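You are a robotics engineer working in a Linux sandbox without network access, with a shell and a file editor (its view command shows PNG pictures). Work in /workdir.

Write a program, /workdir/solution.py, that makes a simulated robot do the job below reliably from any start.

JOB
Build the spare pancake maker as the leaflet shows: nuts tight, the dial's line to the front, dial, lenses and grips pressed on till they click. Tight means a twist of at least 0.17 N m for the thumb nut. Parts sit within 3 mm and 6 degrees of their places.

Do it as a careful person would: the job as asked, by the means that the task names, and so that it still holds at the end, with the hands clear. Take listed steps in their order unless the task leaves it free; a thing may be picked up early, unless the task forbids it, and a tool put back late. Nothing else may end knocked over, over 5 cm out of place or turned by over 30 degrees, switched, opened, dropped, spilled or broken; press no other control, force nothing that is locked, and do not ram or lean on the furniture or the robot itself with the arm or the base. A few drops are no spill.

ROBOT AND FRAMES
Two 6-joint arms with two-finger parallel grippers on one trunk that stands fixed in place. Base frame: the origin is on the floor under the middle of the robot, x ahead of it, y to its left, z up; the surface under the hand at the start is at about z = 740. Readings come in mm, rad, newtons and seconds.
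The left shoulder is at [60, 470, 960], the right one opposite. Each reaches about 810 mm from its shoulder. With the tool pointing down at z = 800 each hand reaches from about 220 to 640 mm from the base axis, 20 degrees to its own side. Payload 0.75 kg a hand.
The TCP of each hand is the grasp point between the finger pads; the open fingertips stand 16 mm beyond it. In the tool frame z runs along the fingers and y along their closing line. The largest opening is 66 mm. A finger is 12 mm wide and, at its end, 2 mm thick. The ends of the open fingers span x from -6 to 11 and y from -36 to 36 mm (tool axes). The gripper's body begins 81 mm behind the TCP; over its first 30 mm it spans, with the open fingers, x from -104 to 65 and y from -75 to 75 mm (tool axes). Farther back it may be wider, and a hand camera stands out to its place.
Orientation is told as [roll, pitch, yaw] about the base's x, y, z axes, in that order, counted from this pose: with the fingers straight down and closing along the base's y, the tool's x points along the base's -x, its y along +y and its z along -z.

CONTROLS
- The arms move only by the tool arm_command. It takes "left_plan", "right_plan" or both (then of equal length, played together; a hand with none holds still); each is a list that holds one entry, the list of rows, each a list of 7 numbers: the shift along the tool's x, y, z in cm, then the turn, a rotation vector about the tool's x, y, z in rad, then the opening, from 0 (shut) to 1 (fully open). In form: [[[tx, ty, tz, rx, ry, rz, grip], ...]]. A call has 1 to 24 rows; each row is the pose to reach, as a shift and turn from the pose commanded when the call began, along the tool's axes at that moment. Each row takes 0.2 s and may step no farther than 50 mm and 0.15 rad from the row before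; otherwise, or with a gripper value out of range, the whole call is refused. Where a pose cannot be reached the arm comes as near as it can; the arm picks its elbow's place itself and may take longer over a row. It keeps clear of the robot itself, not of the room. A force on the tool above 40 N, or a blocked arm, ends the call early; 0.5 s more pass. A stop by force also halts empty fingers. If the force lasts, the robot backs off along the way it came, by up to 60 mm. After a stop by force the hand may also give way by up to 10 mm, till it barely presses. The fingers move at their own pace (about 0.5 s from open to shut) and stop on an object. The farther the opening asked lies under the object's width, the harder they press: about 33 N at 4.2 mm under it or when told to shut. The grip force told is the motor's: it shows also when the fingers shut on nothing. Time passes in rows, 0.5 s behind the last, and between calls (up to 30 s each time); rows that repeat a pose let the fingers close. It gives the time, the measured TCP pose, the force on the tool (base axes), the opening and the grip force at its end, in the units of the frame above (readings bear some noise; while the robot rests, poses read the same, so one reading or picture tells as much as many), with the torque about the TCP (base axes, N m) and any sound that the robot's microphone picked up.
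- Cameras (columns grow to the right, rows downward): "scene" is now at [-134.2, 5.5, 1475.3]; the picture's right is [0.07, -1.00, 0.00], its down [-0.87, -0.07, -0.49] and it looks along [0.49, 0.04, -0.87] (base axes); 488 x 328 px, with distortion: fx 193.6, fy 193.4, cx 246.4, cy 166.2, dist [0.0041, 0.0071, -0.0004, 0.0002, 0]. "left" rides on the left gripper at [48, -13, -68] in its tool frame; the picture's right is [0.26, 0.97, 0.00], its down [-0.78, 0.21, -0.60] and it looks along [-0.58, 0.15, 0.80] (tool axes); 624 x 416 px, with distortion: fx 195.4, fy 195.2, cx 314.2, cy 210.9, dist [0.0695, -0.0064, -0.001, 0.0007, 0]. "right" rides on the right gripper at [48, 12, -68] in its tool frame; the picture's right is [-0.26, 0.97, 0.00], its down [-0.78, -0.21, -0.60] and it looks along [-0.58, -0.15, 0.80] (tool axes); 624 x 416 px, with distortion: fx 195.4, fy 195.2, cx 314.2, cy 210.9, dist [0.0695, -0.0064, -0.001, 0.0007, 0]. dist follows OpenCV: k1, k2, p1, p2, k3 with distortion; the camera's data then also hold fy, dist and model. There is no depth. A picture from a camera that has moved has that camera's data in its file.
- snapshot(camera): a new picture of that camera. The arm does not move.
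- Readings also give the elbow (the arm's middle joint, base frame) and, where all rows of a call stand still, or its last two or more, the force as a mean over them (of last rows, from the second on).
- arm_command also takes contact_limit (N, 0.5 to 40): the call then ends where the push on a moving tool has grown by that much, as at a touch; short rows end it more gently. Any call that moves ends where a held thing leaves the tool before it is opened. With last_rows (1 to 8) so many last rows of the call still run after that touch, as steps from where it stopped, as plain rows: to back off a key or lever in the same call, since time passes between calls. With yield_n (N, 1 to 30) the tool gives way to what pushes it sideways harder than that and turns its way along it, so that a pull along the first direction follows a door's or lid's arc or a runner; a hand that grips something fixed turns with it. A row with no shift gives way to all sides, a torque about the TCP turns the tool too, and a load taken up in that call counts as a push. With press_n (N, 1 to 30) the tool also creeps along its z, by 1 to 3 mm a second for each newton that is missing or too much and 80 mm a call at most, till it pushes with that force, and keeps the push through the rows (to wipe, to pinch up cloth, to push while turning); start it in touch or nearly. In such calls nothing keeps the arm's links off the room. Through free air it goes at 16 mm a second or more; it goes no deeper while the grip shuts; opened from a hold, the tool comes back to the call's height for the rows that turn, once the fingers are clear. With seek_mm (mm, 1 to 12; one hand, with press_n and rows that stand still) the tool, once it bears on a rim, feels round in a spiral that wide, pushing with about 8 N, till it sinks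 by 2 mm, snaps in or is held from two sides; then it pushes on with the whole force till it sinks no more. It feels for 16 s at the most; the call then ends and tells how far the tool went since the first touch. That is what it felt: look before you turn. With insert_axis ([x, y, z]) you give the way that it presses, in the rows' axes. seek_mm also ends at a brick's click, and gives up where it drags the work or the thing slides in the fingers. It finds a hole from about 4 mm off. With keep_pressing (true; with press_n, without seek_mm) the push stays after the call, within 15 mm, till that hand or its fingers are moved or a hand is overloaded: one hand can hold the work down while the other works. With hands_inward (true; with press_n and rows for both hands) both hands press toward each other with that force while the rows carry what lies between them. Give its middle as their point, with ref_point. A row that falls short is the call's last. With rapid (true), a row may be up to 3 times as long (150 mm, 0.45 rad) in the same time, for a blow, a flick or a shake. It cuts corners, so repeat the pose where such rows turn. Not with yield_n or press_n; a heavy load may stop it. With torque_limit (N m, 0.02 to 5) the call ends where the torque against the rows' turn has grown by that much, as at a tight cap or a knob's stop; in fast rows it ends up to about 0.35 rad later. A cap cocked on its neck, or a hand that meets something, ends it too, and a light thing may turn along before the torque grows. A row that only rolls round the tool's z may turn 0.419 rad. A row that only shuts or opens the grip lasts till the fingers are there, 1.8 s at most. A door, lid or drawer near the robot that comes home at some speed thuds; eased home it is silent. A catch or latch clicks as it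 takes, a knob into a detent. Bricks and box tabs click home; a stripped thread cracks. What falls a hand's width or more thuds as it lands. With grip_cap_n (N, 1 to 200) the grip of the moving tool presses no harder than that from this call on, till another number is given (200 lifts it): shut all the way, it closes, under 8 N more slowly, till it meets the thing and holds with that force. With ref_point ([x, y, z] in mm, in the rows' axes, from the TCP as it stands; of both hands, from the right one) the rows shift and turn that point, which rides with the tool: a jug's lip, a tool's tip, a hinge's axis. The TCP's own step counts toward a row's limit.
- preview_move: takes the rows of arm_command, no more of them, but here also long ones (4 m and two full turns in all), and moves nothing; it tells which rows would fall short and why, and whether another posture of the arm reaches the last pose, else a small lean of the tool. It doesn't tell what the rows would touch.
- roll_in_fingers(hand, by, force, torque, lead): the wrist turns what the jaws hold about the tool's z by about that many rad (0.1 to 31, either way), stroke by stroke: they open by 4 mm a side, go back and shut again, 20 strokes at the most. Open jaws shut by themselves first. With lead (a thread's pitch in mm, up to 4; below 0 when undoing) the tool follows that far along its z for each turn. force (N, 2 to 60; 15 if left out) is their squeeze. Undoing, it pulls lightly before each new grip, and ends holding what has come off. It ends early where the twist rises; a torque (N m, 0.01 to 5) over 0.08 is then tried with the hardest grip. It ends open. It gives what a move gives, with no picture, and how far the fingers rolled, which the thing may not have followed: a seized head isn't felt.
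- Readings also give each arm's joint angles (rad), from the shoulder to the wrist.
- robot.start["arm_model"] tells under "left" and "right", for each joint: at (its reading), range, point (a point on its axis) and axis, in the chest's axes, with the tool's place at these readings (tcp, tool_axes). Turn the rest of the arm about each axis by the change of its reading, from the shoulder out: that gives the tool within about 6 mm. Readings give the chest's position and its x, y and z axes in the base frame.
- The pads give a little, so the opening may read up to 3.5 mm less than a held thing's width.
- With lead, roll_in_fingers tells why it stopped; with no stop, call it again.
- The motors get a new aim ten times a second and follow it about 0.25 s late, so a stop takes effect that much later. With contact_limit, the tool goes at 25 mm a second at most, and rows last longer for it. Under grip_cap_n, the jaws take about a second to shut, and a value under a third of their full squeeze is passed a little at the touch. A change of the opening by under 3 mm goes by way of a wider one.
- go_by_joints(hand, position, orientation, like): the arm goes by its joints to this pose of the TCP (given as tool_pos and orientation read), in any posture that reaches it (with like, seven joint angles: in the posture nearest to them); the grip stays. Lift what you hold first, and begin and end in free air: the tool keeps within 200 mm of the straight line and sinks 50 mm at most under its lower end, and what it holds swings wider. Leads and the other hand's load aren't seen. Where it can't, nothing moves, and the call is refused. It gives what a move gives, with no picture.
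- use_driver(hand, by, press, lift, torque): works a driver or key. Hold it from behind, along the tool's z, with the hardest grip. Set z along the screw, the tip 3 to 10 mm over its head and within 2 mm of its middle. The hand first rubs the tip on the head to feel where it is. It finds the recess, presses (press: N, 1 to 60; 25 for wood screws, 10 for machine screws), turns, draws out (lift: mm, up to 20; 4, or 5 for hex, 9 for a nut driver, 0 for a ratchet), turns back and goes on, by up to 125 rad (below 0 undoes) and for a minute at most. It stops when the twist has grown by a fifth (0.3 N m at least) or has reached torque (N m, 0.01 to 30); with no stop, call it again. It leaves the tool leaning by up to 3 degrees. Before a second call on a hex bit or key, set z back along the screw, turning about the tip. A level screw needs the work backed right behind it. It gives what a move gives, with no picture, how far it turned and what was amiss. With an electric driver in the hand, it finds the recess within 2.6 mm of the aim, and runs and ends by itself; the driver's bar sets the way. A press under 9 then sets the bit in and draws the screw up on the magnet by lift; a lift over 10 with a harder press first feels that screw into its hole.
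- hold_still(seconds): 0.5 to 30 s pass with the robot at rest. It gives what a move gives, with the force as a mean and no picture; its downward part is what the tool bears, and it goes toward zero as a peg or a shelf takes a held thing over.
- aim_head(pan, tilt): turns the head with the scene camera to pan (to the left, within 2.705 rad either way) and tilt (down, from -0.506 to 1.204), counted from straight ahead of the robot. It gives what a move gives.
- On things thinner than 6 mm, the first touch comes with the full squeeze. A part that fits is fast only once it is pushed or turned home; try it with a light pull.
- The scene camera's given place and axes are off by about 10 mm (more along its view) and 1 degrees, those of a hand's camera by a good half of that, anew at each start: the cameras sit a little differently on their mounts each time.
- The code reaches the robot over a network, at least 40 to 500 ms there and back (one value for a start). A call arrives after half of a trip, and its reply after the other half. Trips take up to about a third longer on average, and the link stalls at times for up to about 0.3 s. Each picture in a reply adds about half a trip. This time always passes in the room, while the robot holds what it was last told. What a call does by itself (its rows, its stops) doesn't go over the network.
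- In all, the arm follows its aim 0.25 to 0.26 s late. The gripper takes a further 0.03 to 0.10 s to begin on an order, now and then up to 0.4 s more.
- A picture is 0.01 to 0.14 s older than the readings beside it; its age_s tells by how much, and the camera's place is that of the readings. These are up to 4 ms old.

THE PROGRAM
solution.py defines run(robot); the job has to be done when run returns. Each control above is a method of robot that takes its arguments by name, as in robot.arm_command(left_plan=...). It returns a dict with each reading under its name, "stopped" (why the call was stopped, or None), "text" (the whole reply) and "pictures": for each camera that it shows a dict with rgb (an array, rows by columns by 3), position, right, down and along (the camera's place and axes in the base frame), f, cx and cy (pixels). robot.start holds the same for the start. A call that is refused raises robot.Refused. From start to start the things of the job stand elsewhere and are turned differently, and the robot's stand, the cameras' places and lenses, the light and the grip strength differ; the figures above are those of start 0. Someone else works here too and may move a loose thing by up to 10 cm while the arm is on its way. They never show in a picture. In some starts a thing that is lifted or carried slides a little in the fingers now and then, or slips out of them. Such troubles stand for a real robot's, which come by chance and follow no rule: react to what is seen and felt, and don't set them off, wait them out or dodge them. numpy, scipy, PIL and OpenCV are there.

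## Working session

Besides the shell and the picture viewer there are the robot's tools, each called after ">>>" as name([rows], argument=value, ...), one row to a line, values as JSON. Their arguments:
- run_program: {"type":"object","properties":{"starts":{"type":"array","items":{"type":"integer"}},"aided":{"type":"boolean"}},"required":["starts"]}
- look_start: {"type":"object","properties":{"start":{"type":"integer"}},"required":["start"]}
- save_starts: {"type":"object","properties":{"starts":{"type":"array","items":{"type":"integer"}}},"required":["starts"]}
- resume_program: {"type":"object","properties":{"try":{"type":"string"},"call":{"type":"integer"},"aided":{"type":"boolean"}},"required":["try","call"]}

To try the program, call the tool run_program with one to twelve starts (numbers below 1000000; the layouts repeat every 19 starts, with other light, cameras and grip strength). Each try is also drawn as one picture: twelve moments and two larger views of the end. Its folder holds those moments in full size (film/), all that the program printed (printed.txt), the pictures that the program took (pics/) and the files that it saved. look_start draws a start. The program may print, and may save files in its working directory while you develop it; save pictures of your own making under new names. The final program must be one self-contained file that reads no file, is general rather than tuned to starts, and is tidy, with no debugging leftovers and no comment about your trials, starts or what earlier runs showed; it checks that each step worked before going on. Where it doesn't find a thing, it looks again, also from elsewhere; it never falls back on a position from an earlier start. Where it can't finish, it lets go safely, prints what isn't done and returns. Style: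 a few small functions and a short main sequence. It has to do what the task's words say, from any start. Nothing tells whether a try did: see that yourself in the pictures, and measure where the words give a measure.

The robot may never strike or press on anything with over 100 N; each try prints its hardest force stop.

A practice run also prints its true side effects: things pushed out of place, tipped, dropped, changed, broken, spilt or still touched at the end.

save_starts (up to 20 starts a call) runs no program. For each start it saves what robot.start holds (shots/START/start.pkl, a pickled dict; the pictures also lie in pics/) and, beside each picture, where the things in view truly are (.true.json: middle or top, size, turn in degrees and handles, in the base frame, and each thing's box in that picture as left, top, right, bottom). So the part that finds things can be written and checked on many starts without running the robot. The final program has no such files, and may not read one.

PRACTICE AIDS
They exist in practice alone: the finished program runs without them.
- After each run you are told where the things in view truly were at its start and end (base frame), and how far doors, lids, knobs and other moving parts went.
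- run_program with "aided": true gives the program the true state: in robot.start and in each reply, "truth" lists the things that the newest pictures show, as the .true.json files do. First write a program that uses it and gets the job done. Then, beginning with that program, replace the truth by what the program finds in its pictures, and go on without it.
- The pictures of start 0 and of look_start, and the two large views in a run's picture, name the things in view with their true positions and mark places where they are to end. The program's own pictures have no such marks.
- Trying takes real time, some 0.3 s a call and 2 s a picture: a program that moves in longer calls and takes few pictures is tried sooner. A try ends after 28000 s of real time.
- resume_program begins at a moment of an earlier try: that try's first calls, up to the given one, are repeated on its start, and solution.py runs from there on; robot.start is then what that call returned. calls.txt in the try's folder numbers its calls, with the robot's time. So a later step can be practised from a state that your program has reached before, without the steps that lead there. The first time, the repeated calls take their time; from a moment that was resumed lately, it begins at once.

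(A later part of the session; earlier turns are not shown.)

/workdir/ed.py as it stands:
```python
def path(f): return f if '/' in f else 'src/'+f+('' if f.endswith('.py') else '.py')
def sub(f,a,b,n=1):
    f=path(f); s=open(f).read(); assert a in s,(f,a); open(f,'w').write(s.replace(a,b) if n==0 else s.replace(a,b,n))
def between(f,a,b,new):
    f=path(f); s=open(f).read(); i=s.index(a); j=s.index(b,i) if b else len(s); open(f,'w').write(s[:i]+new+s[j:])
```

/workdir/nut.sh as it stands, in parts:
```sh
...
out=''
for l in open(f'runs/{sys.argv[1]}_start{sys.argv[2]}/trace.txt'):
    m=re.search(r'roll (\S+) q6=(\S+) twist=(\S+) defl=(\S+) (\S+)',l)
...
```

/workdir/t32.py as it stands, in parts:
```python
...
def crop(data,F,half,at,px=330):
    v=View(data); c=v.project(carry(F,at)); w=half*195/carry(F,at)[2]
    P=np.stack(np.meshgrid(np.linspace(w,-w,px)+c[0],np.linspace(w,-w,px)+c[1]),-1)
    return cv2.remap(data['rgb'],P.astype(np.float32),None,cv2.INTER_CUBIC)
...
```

>>> run_program(starts=[76,77,79,80,84,85,87,90,91,92], aided=false)

```text
start 76: the program ran to its end; ended at 2560 s after 1207 calls; force stops 0; side effects: none; picture: runs/028_start76/film.png
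truly, at the start (base frame, mm): pancake maker housing middle [508.0, -20.0, 769.0], turned -80.0 degrees; thermostat middle [377.0, 190.0, 760.0], turned -145.0 degrees; heat fuse middle [557.0, 317.0, 748.0], turned -18.0 degrees; control cover middle [313.0, 360.0, 758.0], turned 109.0 degrees; heat shield middle [543.0, 201.0, 752.0], turned -102.0 degrees; insulator middle [464.0, -252.0, 753.0], turned 27.0 degrees; insulator middle [383.0, -213.0, 753.0], turned 105.0 degrees; insulator middle [309.0, -55.0, 753.0], turned 167.0 degrees; heating element middle [467.0, 440.0, 764.0], turned -107.0 degrees; hot plate middle [634.0, -365.0, 755.0], turned 96.0 degrees; heat dial middle [318.0, 266.0, 748.0], turned -73.0 degrees; red lens middle [422.0, 257.0, 748.0], turned -8.0 degrees; green lens middle [303.0, 167.0, 748.0], turned -110.0 degrees; thumb nut middle [322.0, 124.0, 747.0], turned 114.0 degrees; handle grip middle [404.0, -276.0, 757.0], turned -100.0 degrees; thumb nut middle [438.0, -196.0, 747.0], turned -64.0 degrees
truly, at the end (base frame, mm): pancake maker housing middle [342.0, 99.0, 769.0], turned -145.0 degrees; control cover middle [288.0, 176.0, 768.0], turned -146.0 degrees; hot plate middle [360.0, 73.0, 797.0], turned 34.0 degrees; heat dial middle [288.0, 176.0, 787.0], turned -145.0 degrees; red lens middle [318.0, 197.0, 786.0], turned -36.0 degrees; green lens middle [259.0, 156.0, 786.0], turned -113.0 degrees; thumb nut middle [379.0, 179.0, 794.0], turned -149.0 degrees; handle grip middle [453.0, 137.0, 804.0], turned 85.0 degrees; thumb nut middle [341.0, -33.0, 794.0], turned 94.0 degrees; handle grip middle [267.0, 9.0, 804.0], turned 45.0 degrees; element rest middle [479.0, 436.0, 750.0], turned -107.0 degrees
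Setback: the fingers missed the nut
Setback: an arm halted: stopped in row 2 (right hand): the held thing left the tool; the commanded pose is now the measured one
Setback: an arm halted: stopped in row 3 (right hand): the held thing left the tool; the commanded pose is now the measured one
Setback: an arm halted: stopped in row 1 (right hand): the held thing left the tool; the commanded pose is now the measured one
The pancake maker is built.

start 77: the program ran to its end; ended at 1850 s after 859 calls; force stops 0; side effects: none; picture: runs/028_start77/film.png
truly, at the start (base frame, mm): pancake maker housing middle [513.0, 13.0, 769.0], turned -89.0 degrees; thermostat middle [275.0, -62.0, 760.0], turned -15.0 degrees; heat fuse middle [292.0, 205.0, 748.0], turned 67.0 degrees; control cover middle [387.0, 213.0, 758.0], turned -107.0 degrees; heat shield middle [546.0, 228.0, 752.0], turned -94.0 degrees; insulator middle [618.0, -174.0, 753.0], turned -34.0 degrees; insulator middle [366.0, -171.0, 753.0], turned 159.0 degrees; insulator middle [513.0, -178.0, 753.0], turned 34.0 degrees; heating element middle [455.0, 425.0, 764.0], turned -79.0 degrees; hot plate middle [476.0, -331.0, 755.0], turned 175.0 degrees; heat dial middle [414.0, 311.0, 748.0], turned -57.0 degrees; red lens middle [316.0, 146.0, 748.0], turned -79.0 degrees; green lens middle [311.0, 97.0, 748.0], turned -75.0 degrees; thumb nut middle [348.0, -9.0, 747.0], turned -95.0 degrees; handle grip middle [429.0, -121.0, 757.0], turned 33.0 degrees; thumb nut middle [326.0, -60.0, 747.0], turned -75.0 degrees
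truly, at the end (base frame, mm): pancake maker housing middle [344.0, 94.0, 769.0], turned -128.0 degrees; control cover middle [269.0, 151.0, 768.0], turned -127.0 degrees; hot plate middle [369.0, 75.0, 797.0], turned 52.0 degrees; heat dial middle [269.0, 151.0, 787.0], turned -127.0 degrees; red lens middle [291.0, 180.0, 786.0], turned -154.0 degrees; green lens middle [248.0, 122.0, 786.0], turned 19.0 degrees; thumb nut middle [355.0, 182.0, 794.0], turned 135.0 degrees; handle grip middle [438.0, 165.0, 804.0], turned -121.0 degrees; thumb nut middle [383.0, -32.0, 794.0], turned -13.0 degrees; handle grip middle [301.0, -15.0, 804.0], turned 83.0 degrees; element rest middle [467.0, 427.0, 750.0], turned -79.0 degrees
The pancake maker is built.

start 79: the program ran to its end; ended at 1794 s after 819 calls; force stops 0; side effects: none; picture: runs/028_start79/film.png
truly, at the start (base frame, mm): pancake maker housing middle [450.0, 71.0, 769.0], turned -178.0 degrees; thermostat middle [318.0, 449.0, 760.0], turned 3.0 degrees; heat fuse middle [385.0, 524.0, 748.0], turned -2.0 degrees; control cover middle [296.0, 353.0, 758.0], turned -107.0 degrees; heat shield middle [576.0, 321.0, 752.0], turned 31.0 degrees; insulator middle [336.0, -265.0, 753.0], turned 81.0 degrees; insulator middle [388.0, -104.0, 753.0], turned -76.0 degrees; insulator middle [315.0, -201.0, 753.0], turned -78.0 degrees; heating element middle [492.0, 532.0, 764.0], turned -86.0 degrees; hot plate middle [532.0, -282.0, 755.0], turned -166.0 degrees; heat dial middle [441.0, 252.0, 748.0], turned -154.0 degrees; red lens middle [279.0, 241.0, 748.0], turned -116.0 degrees; green lens middle [355.0, 247.0, 748.0], turned -140.0 degrees; thumb nut middle [284.0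, 107.0, 747.0], turned -56.0 degrees; handle grip middle [297.0, -63.0, 757.0], turned -1.0 degrees; thumb nut middle [315.0, 30.0, 747.0], turned -72.0 degrees
truly, at the end (base frame, mm): pancake maker housing middle [342.0, 83.0, 769.0], turned -149.0 degrees; control cover middle [294.0, 163.0, 768.0], turned -149.0 degrees; hot plate middle [359.0, 55.0, 797.0], turned -149.0 degrees; heat dial middle [293.0, 163.0, 787.0], turned -148.0 degrees; red lens middle [324.0, 182.0, 786.0], turned -90.0 degrees; thumb nut middle [385.0, 160.0, 794.0], turned 11.0 degrees; handle grip middle [262.0, -3.0, 804.0], turned 108.0 degrees; thumb nut middle [333.0, -49.0, 794.0], turned -122.0 degrees; handle grip middle [456.0, 113.0, 804.0], turned 16.0 degrees; element rest middle [504.0, 533.0, 750.0], turned -86.0 degrees
Setback: an arm halted: stopped in row 7 (left hand): the held thing left the tool; the commanded pose is now the measured one
The pancake maker is built.

start 80: the program ran to its end; ended at 1655 s after 851 calls; force stops 0; side effects: none; picture: runs/028_start80/film.png
truly, at the start (base frame, mm): pancake maker housing middle [506.0, 0.0, 769.0], turned -89.0 degrees; thermostat middle [313.0, 182.0, 760.0], turned -106.0 degrees; heat fuse middle [410.0, 336.0, 748.0], turned -61.0 degrees; control cover middle [306.0, 276.0, 758.0], turned 99.0 degrees; heat shield middle [497.0, 219.0, 752.0], turned -173.0 degrees; insulator middle [358.0, -373.0, 753.0], turned -24.0 degrees; insulator middle [382.0, -186.0, 753.0], turned -178.0 degrees; insulator middle [363.0, -258.0, 753.0], turned 74.0 degrees; heating element middle [537.0, 413.0, 764.0], turned -110.0 degrees; hot plate middle [529.0, -264.0, 755.0],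 turned -84.0 degrees; heat dial middle [381.0, 289.0, 748.0], turned 71.0 degrees; red lens middle [274.0, 128.0, 748.0], turned -60.0 degrees; green lens middle [346.0, -56.0, 748.0], turned -108.0 degrees; thumb nut middle [297.0, -50.0, 747.0], turned -109.0 degrees; handle grip middle [302.0, -172.0, 757.0], turned 172.0 degrees; thumb nut middle [294.0, -100.0, 747.0], turned -35.0 degrees
truly, at the end (base frame, mm): pancake maker housing middle [347.0, 74.0, 769.0], turned -138.0 degrees; control cover middle [285.0, 144.0, 768.0], turned -138.0 degrees; hot plate middle [369.0, 50.0, 797.0], turned -138.0 degrees; heat dial middle [284.0, 143.0, 787.0], turned -138.0 degrees; red lens middle [311.0, 168.0, 786.0], turned 156.0 degrees; thumb nut middle [374.0, 158.0, 794.0], turned -122.0 degrees; handle grip middle [453.0, 125.0, 804.0], turned -61.0 degrees; thumb nut middle [362.0, -58.0, 794.0], turned 49.0 degrees; handle grip middle [284.0, -25.0, 804.0], turned 87.0 degrees; element rest middle [549.0, 409.0, 750.0], turned -110.0 degrees
Setback: an arm halted: stopped in row 3 (right hand): the held thing left the tool; the commanded pose is now the measured one
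The pancake maker is built.

start 84: the program ran to its end; ended at 2216 s after 1113 calls; force stops 0; side effects: none; picture: runs/028_start84/film.png
truly, at the start (base frame, mm): pancake maker housing middle [524.0, 13.0, 769.0], turned -2.0 degrees; thermostat middle [376.0, 401.0, 760.0], turned -68.0 degrees; heat fuse middle [451.0, 521.0, 748.0], turned -89.0 degrees; control cover middle [312.0, 268.0, 758.0], turned -81.0 degrees; heat shield middle [517.0, 238.0, 752.0], turned -89.0 degrees; insulator middle [336.0, -341.0, 753.0], turned -84.0 degrees; insulator middle [268.0, 10.0, 753.0], turned -67.0 degrees; insulator middle [377.0, -183.0, 753.0], turned -151.0 degrees; heating element middle [550.0, 390.0, 764.0], turned -90.0 degrees; hot plate middle [535.0, -292.0, 755.0], turned -98.0 degrees; heat dial middle [404.0, 219.0, 748.0], turned -10.0 degrees; red lens middle [312.0, 140.0, 748.0], turned 72.0 degrees; green lens middle [297.0, 69.0, 748.0], turned 37.0 degrees; thumb nut middle [383.0, -4.0, 747.0], turned -69.0 degrees; handle grip middle [375.0, -72.0, 757.0], turned 92.0 degrees; thumb nut middle [332.0, -49.0, 747.0], turned 7.0 degrees
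truly, at the end (base frame, mm): pancake maker housing middle [371.0, 136.0, 769.0], turned 5.0 degrees; control cover middle [379.0, 42.0, 768.0], turned 5.0 degrees; hot plate middle [368.0, 167.0, 797.0], turned -175.0 degrees; heat dial middle [380.0, 42.0, 787.0], turned 5.0 degrees; red lens middle [343.0, 39.0, 786.0], turned -140.0 degrees; green lens middle [415.0, 46.0, 786.0], turned -140.0 degrees; thumb nut middle [437.0, 250.0, 794.0], turned -103.0 degrees; handle grip middle [256.0, 157.0, 804.0], turned 62.0 degrees; thumb nut middle [299.0, 84.0, 794.0], turned 73.0 degrees; handle grip middle [481.0, 177.0, 804.0], turned -177.0 degrees; element rest middle [563.0, 390.0, 750.0], turned -90.0 degrees
The pancake maker is built.

start 85: the program ran to its end; ended at 2282 s after 1005 calls; force stops 0; side effects: none; picture: runs/028_start85/film.png
truly, at the start (base frame, mm): pancake maker housing middle [541.0, 63.0, 769.0], turned -89.0 degrees; thermostat middle [314.0, 139.0, 760.0], turned -41.0 degrees; heat fuse middle [332.0, 280.0, 748.0], turned 167.0 degrees; control cover middle [391.0, 358.0, 758.0], turned 90.0 degrees; heat shield middle [565.0, 289.0, 752.0], turned 88.0 degrees; insulator middle [316.0, -271.0, 753.0], turned -126.0 degrees; insulator middle [368.0, -57.0, 753.0], turned -118.0 degrees; insulator middle [387.0, -278.0, 753.0], turned -166.0 degrees; heating element middle [626.0, 457.0, 764.0], turned -80.0 degrees; hot plate middle [555.0, -226.0, 755.0], turned -98.0 degrees; heat dial middle [460.0, 228.0, 748.0], turned -94.0 degrees; red lens middle [465.0, 185.0, 748.0], turned -101.0 degrees; green lens middle [379.0, 109.0, 748.0], turned -95.0 degrees; thumb nut middle [340.0,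 56.0, 747.0], turned -176.0 degrees; handle grip middle [336.0, -112.0, 757.0], turned -95.0 degrees; thumb nut middle [362.0, 7.0, 747.0], turned -90.0 degrees
truly, at the end (base frame, mm): pancake maker housing middle [398.0, 182.0, 769.0], turned -150.0 degrees; control cover middle [351.0, 264.0, 768.0], turned -150.0 degrees; heat shield middle [414.0, 155.0, 762.0], turned -30.0 degrees; insulator middle [330.0, -92.0, 756.0], turned -77.0 degrees; insulator middle [437.0, 115.0, 766.0], turned -131.0 degrees; insulator middle [437.0, 193.0, 766.0], turned 130.0 degrees; heating element middle [626.0, 457.0, 764.0], turned -80.0 degrees; hot plate middle [555.0, -226.0, 755.0], turned -98.0 degrees; heat dial middle [352.0, 263.0, 787.0], turned -150.0 degrees; thumb nut middle [502.0, 405.0, 747.0], turned -124.0 degrees; handle grip middle [337.0, -122.0, 757.0], turned -87.0 degrees; thumb nut middle [453.0, 355.0, 747.0], turned -127.0 degrees; handle grip middle [389.0, -139.0, 757.0], turned -29.0 degrees; element rest middle [638.0, 459.0, 750.0], turned -80.0 degrees
Setback: the cover does not sit right
Setback: the insulator is not where it was
Setback: an arm halted: stopped in row 9 (left hand): the held thing left the tool; the commanded pose is now the measured one
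Setback: not found: insulator
Setback: not found: insulator
Setback: not found: insulator
Setback: not found: insulator
Setback: not found: insulator
Setback: not found: insulator
Setback: not found: insulator
Not done: insulator, element, plate, nut, nut, grip, grip

start 87: the program ran to its end; ended at 1918 s after 1029 calls; force stops 0; side effects: none; picture: runs/028_start87/film.png
truly, at the start (base frame, mm): pancake maker housing middle [533.0, -38.0, 769.0], turned 93.0 degrees; thermostat middle [406.0, 143.0, 760.0], turned 39.0 degrees; heat fuse middle [353.0, 216.0, 748.0], turned -122.0 degrees; control cover middle [410.0, 415.0, 758.0], turned 3.0 degrees; heat shield middle [618.0, 226.0, 752.0], turned -28.0 degrees; insulator middle [298.0, 14.0, 753.0], turned 45.0 degrees; insulator middle [482.0, -315.0, 753.0], turned -114.0 degrees; insulator middle [425.0, -197.0, 753.0], turned -77.0 degrees; heating element middle [615.0, 429.0, 764.0], turned -93.0 degrees; hot plate middle [635.0, -372.0, 755.0], turned 80.0 degrees; heat dial middle [427.0, 292.0, 748.0], turned -58.0 degrees; red lens middle [332.0, 106.0, 748.0], turned -30.0 degrees; green lens middle [364.0, 4.0, 748.0], turned 10.0 degrees; thumb nut middle [473.0, 117.0, 747.0], turned -96.0 degrees; handle grip middle [339.0, -168.0, 757.0], turned -94.0 degrees; thumb nut middle [363.0, -47.0, 747.0], turned -36.0 degrees
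truly, at the end (base frame, mm): pancake maker housing middle [371.0, 123.0, 769.0], turned 42.0 degrees; control cover middle [433.0, 53.0, 768.0], turned 42.0 degrees; hot plate middle [350.0, 147.0, 797.0], turned 42.0 degrees; heat dial middle [433.0, 53.0, 787.0], turned 43.0 degrees; red lens middle [406.0, 29.0, 786.0], turned 95.0 degrees; green lens middle [460.0, 77.0, 786.0], turned 17.0 degrees; thumb nut middle [344.0, 39.0, 794.0], turned 65.0 degrees; handle grip middle [434.0, 222.0, 804.0], turned 103.0 degrees; thumb nut middle [355.0, 255.0, 794.0], turned -113.0 degrees; handle grip middle [266.0, 71.0, 804.0], turned 130.0 degrees; element rest middle [628.0, 429.0, 750.0], turned -93.0 degrees
Setback: the plate does not sit right
The pancake maker is built.

start 90: the program ran to its end; ended at 2228 s after 1001 calls; force stops 0; side effects: none; picture: runs/028_start90/film.png
truly, at the start (base frame, mm): pancake maker housing middle [543.0, -15.0, 769.0], turned -90.0 degrees; thermostat middle [413.0, 123.0, 760.0], turned -85.0 degrees; heat fuse middle [452.0, 189.0, 748.0], turned 8.0 degrees; control cover middle [434.0, 439.0, 758.0], turned 50.0 degrees; heat shield middle [599.0, 182.0, 752.0], turned 1.0 degrees; insulator middle [310.0, -146.0, 753.0], turned 9.0 degrees; insulator middle [409.0, -226.0, 753.0], turned -109.0 degrees; insulator middle [419.0, -378.0, 753.0], turned 88.0 degrees; heating element middle [637.0, 383.0, 764.0], turned -82.0 degrees; hot plate middle [557.0, -296.0, 755.0], turned -87.0 degrees; heat dial middle [455.0, 291.0, 748.0], turned 177.0 degrees; red lens middle [373.0, 170.0, 748.0], turned 120.0 degrees; green lens middle [320.0, 69.0, 748.0], turned 33.0 degrees;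 thumb nut middle [328.0, -25.0, 747.0], turned -98.0 degrees; handle grip middle [405.0, -174.0, 757.0], turned -99.0 degrees; thumb nut middle [380.0, -39.0, 747.0], turned -82.0 degrees
truly, at the end (base frame, mm): pancake maker housing middle [365.0, 101.0, 769.0], turned -150.0 degrees; control cover middle [317.0, 183.0, 768.0], turned -150.0 degrees; hot plate middle [381.0, 73.0, 797.0], turned -150.0 degrees; heat dial middle [317.0, 183.0, 787.0], turned -149.0 degrees; red lens middle [349.0, 201.0, 786.0], turned 85.0 degrees; green lens middle [286.0, 165.0, 786.0], turned 34.0 degrees; thumb nut middle [352.0, -31.0, 794.0], turned 161.0 degrees; handle grip middle [283.0, 17.0, 804.0], turned 69.0 degrees; thumb nut middle [409.0, 177.0, 794.0], turned 44.0 degrees; handle grip middle [479.0, 129.0, 804.0], turned -136.0 degrees; element rest middle [649.0, 385.0, 750.0], turned -82.0 degrees
Setback: the shield is not where it was
Setback: the plate does not sit right
The pancake maker is built.

start 91: the program ran to its end; ended at 2134 s after 1179 calls; force stops 0; side effects: none; picture: runs/028_start91/film.png
truly, at the start (base frame, mm): pancake maker housing middle [550.0, 84.0, 769.0], turned -87.0 degrees; thermostat middle [418.0, 300.0, 760.0], turned 104.0 degrees; heat fuse middle [587.0, 380.0, 748.0], turned -134.0 degrees; control cover middle [406.0, 471.0, 758.0], turned 6.0 degrees; heat shield middle [574.0, 275.0, 752.0], turned -90.0 degrees; insulator middle [441.0, -149.0, 753.0], turned -158.0 degrees; insulator middle [375.0, -68.0, 753.0], turned 117.0 degrees; insulator middle [433.0, -290.0, 753.0], turned 7.0 degrees; heating element middle [566.0, 464.0, 764.0], turned -90.0 degrees; hot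 plate middle [585.0, -197.0, 755.0], turned -93.0 degrees; heat dial middle [392.0, 362.0, 748.0], turned -89.0 degrees; red lens middle [392.0, 165.0, 748.0], turned -81.0 degrees; green lens middle [445.0, 232.0, 748.0], turned -78.0 degrees; thumb nut middle [360.0, 47.0, 747.0], turned 65.0 degrees; handle grip middle [451.0, -52.0, 757.0], turned -15.0 degrees; thumb nut middle [339.0, -15.0, 747.0], turned -78.0 degrees
truly, at the end (base frame, mm): pancake maker housing middle [365.0, 187.0, 769.0], turned -152.0 degrees; control cover middle [321.0, 270.0, 768.0], turned -152.0 degrees; hot plate middle [379.0, 159.0, 797.0], turned -152.0 degrees; heat dial middle [321.0, 270.0, 787.0], turned -153.0 degrees; red lens middle [353.0, 286.0, 786.0], turned 174.0 degrees; green lens middle [289.0, 253.0, 786.0], turned 47.0 degrees; thumb nut middle [411.0, 262.0, 794.0], turned 125.0 degrees; handle grip middle [479.0, 211.0, 804.0], turned -28.0 degrees; thumb nut middle [348.0, 55.0, 794.0], turned 174.0 degrees; handle grip middle [279.0, 106.0, 804.0], turned 96.0 degrees; element rest middle [579.0, 464.0, 750.0], turned -90.0 degrees
Setback: an arm halted: stopped in row 8 (right hand): the held thing left the tool; the commanded pose is now the measured one
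Setback: the plate does not sit right
Setback: an arm halted: stopped in row 3 (left hand): the held thing left the tool; the commanded pose is now the measured one
The pancake maker is built.

start 92: the program ran to its end; ended at 1925 s after 1031 calls; force stops 0; side effects: none; picture: runs/028_start92/film.png
truly, at the start (base frame, mm): pancake maker housing middle [563.0, 59.0, 769.0], turned -88.0 degrees; thermostat middle [510.0, 460.0, 760.0], turned -59.0 degrees; heat fuse middle [433.0, 216.0, 748.0], turned 85.0 degrees; control cover middle [351.0, 386.0, 758.0], turned -44.0 degrees; heat shield middle [597.0, 266.0, 752.0], turned -101.0 degrees; insulator middle [366.0, 47.0, 753.0], turned 114.0 degrees; insulator middle [419.0, -84.0, 753.0], turned -119.0 degrees; insulator middle [344.0, -286.0, 753.0], turned 100.0 degrees; heating element middle [649.0, 460.0, 764.0], turned -74.0 degrees; hot plate middle [549.0, -290.0, 755.0], turned 76.0 degrees; heat dial middle [471.0, 362.0, 748.0], turned -93.0 degrees; red lens middle [458.0, 260.0, 748.0], turned 174.0 degrees; green lens middle [376.0, 108.0, 748.0], turned -106.0 degrees; thumb nut middle [483.0, -80.0, 747.0], turned 88.0 degrees; handle grip middle [343.0, -75.0, 757.0], turned -124.0 degrees; thumb nut middle [370.0, -13.0, 747.0], turned -104.0 degrees
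truly, at the end (base frame, mm): pancake maker housing middle [357.0, 186.0, 769.0], turned -146.0 degrees; control cover middle [305.0, 264.0, 768.0], turned -146.0 degrees; hot plate middle [375.0, 160.0, 800.0], turned 33.0 degrees; heat dial middle [305.0, 265.0, 787.0], turned -147.0 degrees; red lens middle [335.0, 284.0, 786.0], turned 121.0 degrees; green lens middle [275.0, 244.0, 786.0], turned -107.0 degrees; thumb nut middle [354.0, 54.0, 795.0], turned -171.0 degrees; handle grip middle [281.0, 97.0, 805.0], turned 8.0 degrees; thumb nut middle [395.0, 266.0, 799.0], turned -89.0 degrees; handle grip middle [469.0, 222.0, 808.0], turned -72.0 degrees; element rest middle [661.0, 463.0, 750.0], turned -74.0 degrees
Setback: an arm halted: stopped in row 7 (left hand): the held thing left the tool; the commanded pose is now the measured one
Setback: the fingers missed the nut
Setback: the fingers missed the nut
The pancake maker is built.
```

```bash
cd /workdir; ls runs/028_start85; ls runs/028_start85/pics | wc -l; ls runs/028_start85/film; head -c 1500 runs/028_start85/calls.txt; for s in 76 79 80 85 91 92; do echo == $s; grep -n "left the tool" runs/028_start$s/calls.txt | cut -c1-260; done
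```

```text
calls.txt
film
film.png
pics
printed.txt
solution.py
572
00_0s.png
01_60s.png
02_129s.png
03_207s.png
04_323s.png
05_507s.png
06_774s.png
07_964s.png
08_1195s.png
09_1476s.png
10_1924s.png
11_2282s.png
1 1.6 s go_by_joints
2 3.6 s go_by_joints
3 7.8 s arm_command
4 7.9 s snapshot
5 17.2 s arm_command
6 17.4 s snapshot
7 24.0 s arm_command
8 24.1 s snapshot
9 31.4 s arm_command
10 31.6 s snapshot
11 37.9 s arm_command
12 38.0 s snapshot
13 46.7 s arm_command
14 48.8 s arm_command
15 48.9 s snapshot
16 52.4 s arm_command
17 55.6 s arm_command
18 59.9 s arm_command
19 60.0 s snapshot
20 64.7 s arm_command
21 64.8 s snapshot
22 68.9 s arm_command
23 69.0 s snapshot
24 74.0 s arm_command
25 74.1 s snapshot
26 79.8 s arm_command
27 80.0 s snapshot
28 86.4 s arm_command
29 88.5 s arm_command
30 88.6 s snapshot
31 93.6 s arm_command
32 96.8 s arm_command
33 101.9 s arm_command
34 102.0 s snapshot
35 104.1 s arm_command
36 104.2 s snapshot
37 106.1 s arm_command
38 107.7 s arm_command
39 109.7 s arm_command
40 109.8 s snapshot
41 115.7 s arm_command
42 117.9 s arm_command
43 118.0 s snapshot
44 120.6 s arm_command
45 122.0 s arm_command
46 123.5 s arm_command
47 124.9 s arm_command
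48 125.0 s snapshot
49 127.6 s arm_command
50 129.0 s arm_command
51 130.9 s arm_command
52 132.5 s arm_command
53 133.5 s arm_command
54 135.0 s arm_command
55 137.0 s arm_command
56 137.1 s snapshot
57 144.3 s arm_command
58 144.4 s snapshot
59 146.7 s arm_command
60 146.8 s snapshot
61 149.1 s arm_command
62 150.7 s arm_command
63 152.8 s arm_command
64 152.9 s snapshot
65 158.5 s arm_command
66 158.6 s snapshot
67 161.6 s arm_command
68 161.7 s snapshot
69 164.7 s arm_command
70 166.4 s arm_command
71== 76
== 79
== 80
== 85
== 91
== 92
```

View /workdir/runs/028_start92/film.png

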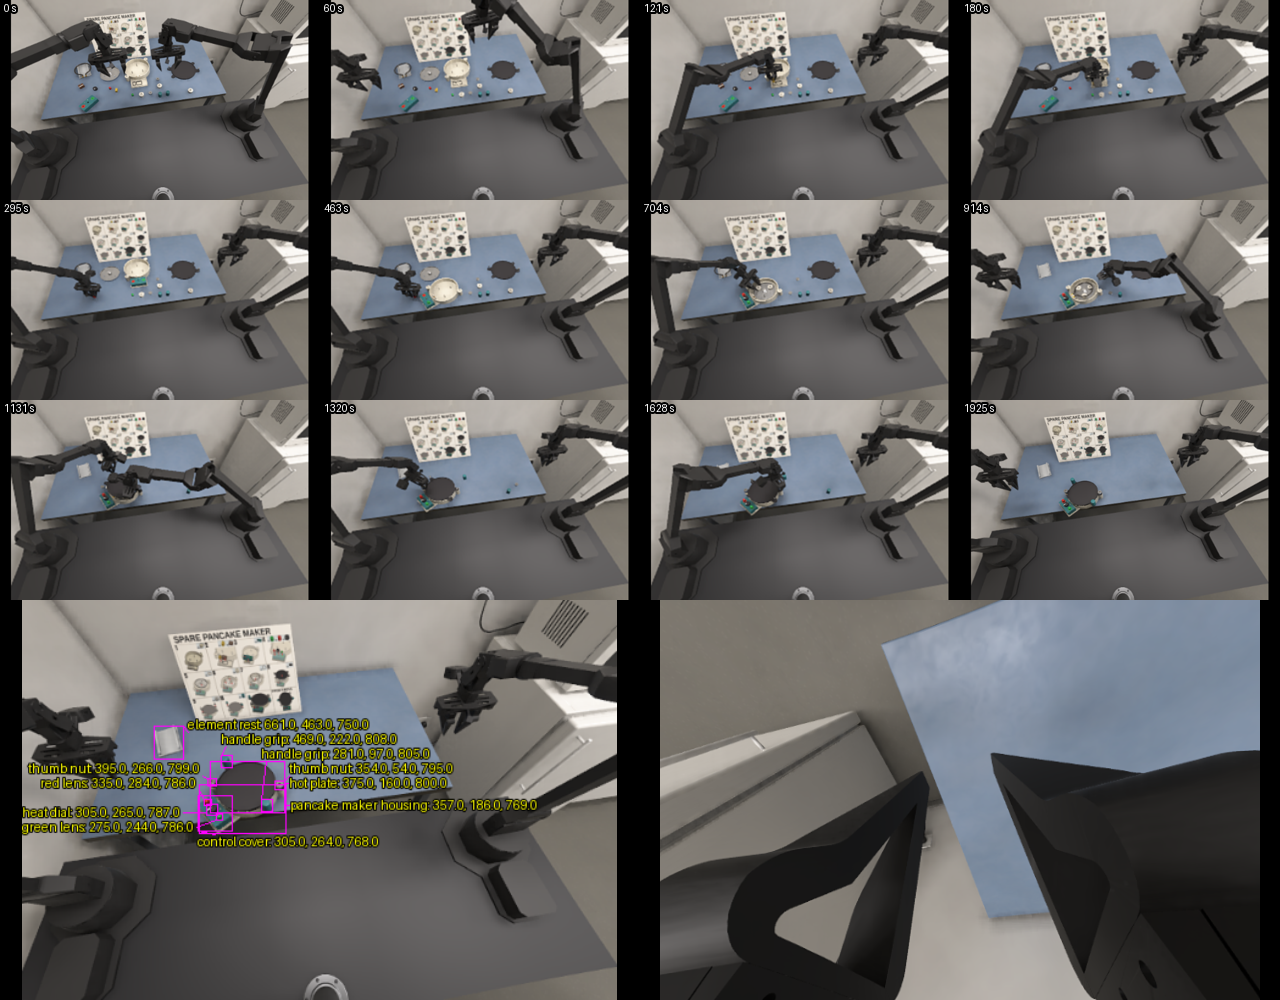

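```bash
cd /workdir; ls runs/028_start92/pics | sed -n '1,6p;$p'; cat runs/028_start92/pics/$(ls runs/028_start92/pics | grep json | sed -n 5p) | head -c 900; echo; cat > sheet.py <<'E'
"""sheet.py RUN START a b [step] [cols] [crop] -> v/a.png contact sheet of the program's pictures"""
import sys,glob,cv2,numpy as np,re,os
run,st=sys.argv[1:3]; d=f'runs/{run}_start{st}'
calls=[l.split() for l in open(d+'/calls.txt')]; snaps=[c for c in calls if 'snapshot' in c]
fs=sorted(glob.glob(d+'/pics/*.png')); fs=[f for f in fs if not os.path.basename(f).startswith('000')]
if ',' in sys.argv[3]: idx=[int(x) for x in sys.argv[3].split(',') if x]
else: idx=list(range(int(sys.argv[3]),int(sys.argv[4])+1,int(sys.argv[5]) if len(sys.argv)>5 else 1))
W=int(os.environ.get('W',260)); C=int(os.environ.get('C',6)); crop=eval(os.environ.get('CROP','(130,20,500,330)'))
tiles=[]
for k in idx:
    if k>len(fs): break
    im=cv2.imread(fs[k-1])[crop[1]:crop[3],crop[0]:crop[2]]; im=cv2.resize(im,(W,int(W*im.shape[0]/im.shape[1])),interpolation=cv2.INTER_AREA if W<im.shape[1] else cv2.INTER_CUBIC)
    cv2.putText(im,f'{k} c{snaps[k-1][0]} {float(snaps[k-1][1]):.0f}s {os.path.basename(fs[k-1])[4]}',(2,12),0,.42,(0,255,255),1); tiles.append(im)
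while len(tiles)%C: tiles.append(0*tiles[0])
cv2.imwrite(os.environ.get('O','v/a.png'),np.vstack([np.hstack(tiles[i:i+C]) for i in range(0,len(tiles),C)])); print(len(fs),len(snaps))
E
grep snapshot runs/028_start92/calls.txt | awk '{printf "%d:%d ", NR, $2}'; grep -v "arm_command$\|snapshot$" runs/028_start92/calls.txt | head
```

```text
000_left.json
000_left.png
000_right.json
000_right.png
000_scene.json
000_scene.png
998_left.png
{"position": [426.9, 344.5, 1110.7], "right": [0.012, 0.9996, 0.0259], "down": [0.7077, -0.0267, 0.706], "along": [0.7064, 0.0099, -0.7077], "f": 195.4, "cx": 314.2, "cy": 210.9, "fy": 195.2, "dist": [0.0695, -0.0064, -0.001, 0.0007, 0], "model": "radial", "age_s": 0.035}
1:8 2:16 3:23 4:31 5:38 6:49 7:60 8:65 9:69 10:74 11:80 12:89 13:101 14:105 15:116 16:121 17:128 18:141 19:151 20:154 21:160 22:167 23:173 24:184 25:191 26:195 27:212 28:219 29:222 30:230 31:237 32:245 33:251 34:265 35:274 36:276 37:284 38:289 39:298 40:303 41:305 42:311 43:318 44:326 45:331 46:334 47:346 48:353 49:361 50:368 51:371 52:412 53:417 54:420 55:430 56:435 57:442 58:457 59:459 60:468 61:473 62:477 63:494 64:496 65:505 66:510 67:516 68:536 69:538 70:544 71:555 72:558 73:571 74:576 75:578 76:587 77:593 78:597 79:611 80:623 81:625 82:637 83:641 84:650 85:664 86:669 87:677 88:692 89:698 90:710 91:721 92:725 93:733 94:743 95:756 96:767 97:771 98:784 99:793 100:798 101:811 102:816 103:820 104:826 105:838 106:845 107:851 108:856 109:870 110:885 111:889 112:898 113:912 114:920 115:928 116:931 117:939 118:945 119:953 120:963 121:970 122:977 123:985 124:994 125:1007 126:1009 127:1018 128:1029 129:1037 130:1041 131:1045 132:1080 133:1093 134:1095 135:1108 136:1110 137:1118 138:1118 139:1130 140:1130 141:1135 142:1136 143:1151 144:1151 145:1164 146:1168 147:1178 148:1186 149:1191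 150:1199 151:1208 152:1211 153:1224 154:1244 155:1257 156:1274 157:1296 158:1313 159:1329 160:1347 161:1375 162:1382 163:1398 164:1414 165:1441 166:1449 167:1463 168:1477 169:1493 170:1509 171:1527 172:1556 173:1566 174:1568 175:1575 176:1584 177:1588 178:1597 179:1609 180:1613 181:1625 182:1643 183:1664 184:1684 185:1705 186:1728 187:1770 188:1810 189:1815 190:1817 191:1828 192:1835 193:1841 194:1867 195:1872 196:1880 197:1891 198:1896 1 1.8 s go_by_joints
2 3.7 s go_by_joints
97 207.0 s go_by_joints
735 1366.4 s go_by_joints
770 1432.0 s go_by_joints
843 1556.6 s go_by_joints
968 1810.4 s go_by_joints
```

```bash
cd /workdir; ls runs/028_start92/pics | grep png | tr '\n' ' ' | head -c 600; echo; ls runs/028_start92/pics | grep -c png; ls runs/028_start92/pics | grep png | tail -3; ls -t runs/028_start92/pics | grep png | head -5
```

```text
000_left.png 000_right.png 000_scene.png 005_left.png 008_left.png 011_left.png 014_left.png 017_left.png 021_left.png 027_right.png 029_right.png 032_right.png 034_right.png 037_right.png 041_right.png 047_left.png 050_left.png 060_left.png 063_left.png 069_left.png 079_left.png 083_left.png 085_left.png 090_left.png 093_left.png 098_left.png 1013_left.png 1033_left.png 1035_left.png 1037_left.png 1044_left.png 1047_left.png 1051_left.png 1066_right.png 106_left.png 1070_right.png 1075_right.png 1078_right.png 1081_right.png 110_left.png 113_left.png 123_left.png 126_left.png 129_left.png 134
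201
974_left.png
985_left.png
998_left.png
000_left.png
000_right.png
000_scene.png
005_left.png
008_left.png
```

```bash
cd /workdir; python - <<'E'
from ed import *
sub('./sheet.py',"fs=sorted(glob.glob(d+'/pics/*.png'));","fs=sorted(glob.glob(d+'/pics/*.png'),key=lambda f:int(os.path.basename(f).split('_')[0]));")
sub('./sheet.py',"{os.path.basename(fs[k-1])[4]}","{os.path.basename(fs[k-1]).split('_')[1][0]}")
E
python sheet.py 028 92 133 162
```

```text
198 198
```

View /workdir/v/a.png

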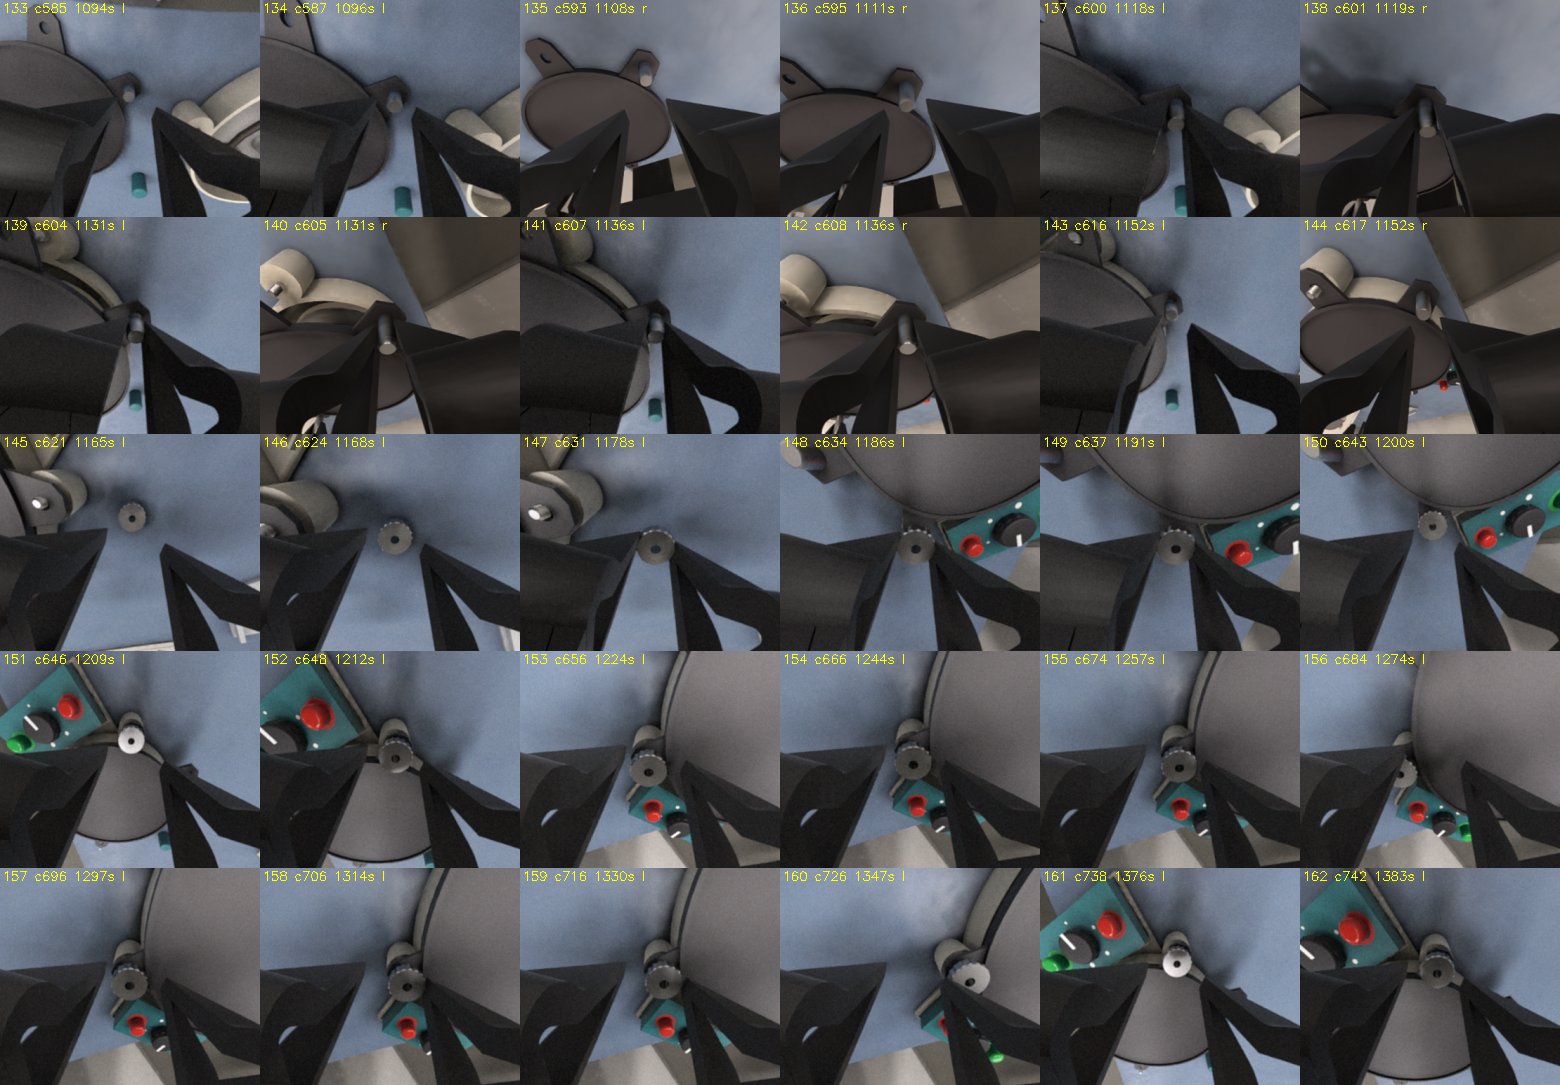

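```bash
cd /workdir; python sheet.py 028 92 103 132
```

```text
198 198
```

View /workdir/v/a.png

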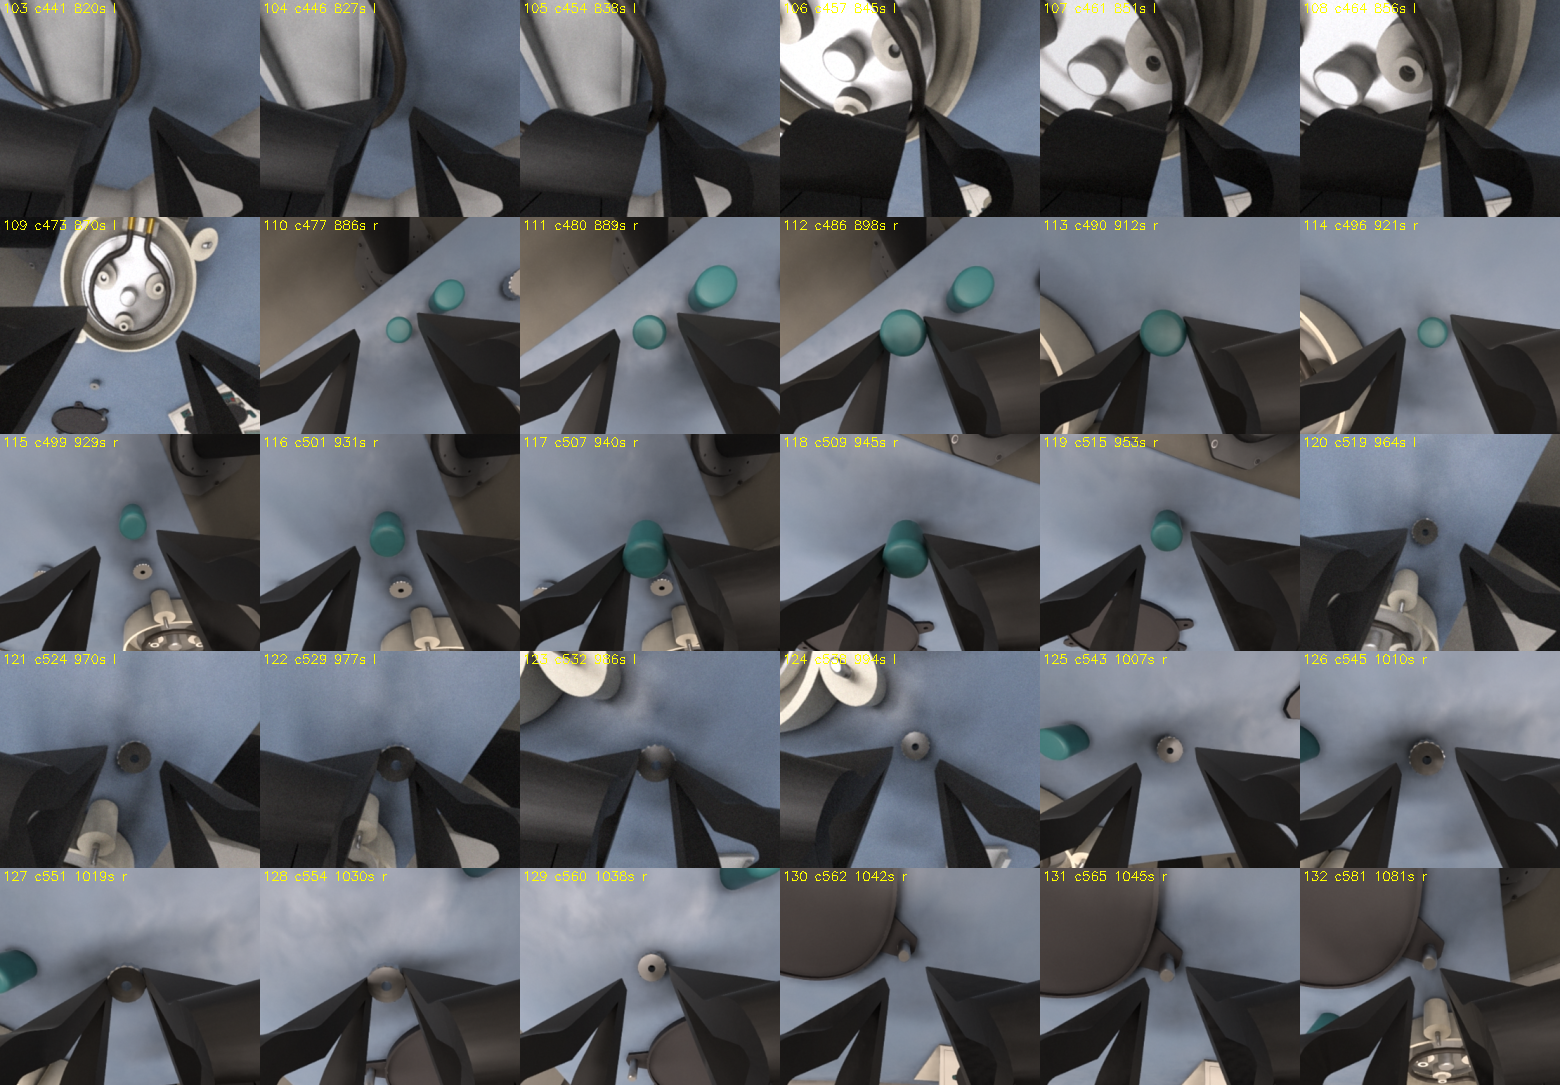

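```bash
cd /workdir; cat > zoom.py <<'E'
"""zoom.py RUN START k:x0,y0,x1,y1 ... -> v/a.png"""
import sys,glob,cv2,numpy as np,os
d=f'runs/{sys.argv[1]}_start{sys.argv[2]}'
fs=sorted([f for f in glob.glob(d+'/pics/*.png') if not os.path.basename(f).startswith('000')],key=lambda f:int(os.path.basename(f).split('_')[0]))
W=int(os.environ.get('W',520)); C=int(os.environ.get('C',3)); T=[]
for a in sys.argv[3:]:
    k,_,b=a.partition(':'); x,y,w=eval(b) if b else (312,180,360)
    im=cv2.imread(fs[int(k)-1]); im=cv2.warpAffine(im,np.array([[W/w,0,W/2-x*W/w],[0,W/w,W*.375-y*W/w]]),(W,W*3//4),flags=cv2.INTER_CUBIC)
    im=(255*(im/255.)**float(os.environ.get('G',.75))).astype(np.uint8); cv2.putText(im,k,(2,14),0,.5,(0,255,255),1); T.append(im)
while len(T)%C: T.append(0*T[0])
cv2.imwrite('v/a.png',np.vstack([np.hstack(T[i:i+C]) for i in range(0,len(T),C)]))
E
python zoom.py 028 92 109:315,105,260 108:260,110,300 132:335,270,160 140:200,140,300 142:200,130,300 144:200,130,300 143:170,90,340 145:150,120,260 147:150,120,300
```

```text
(no output)
```

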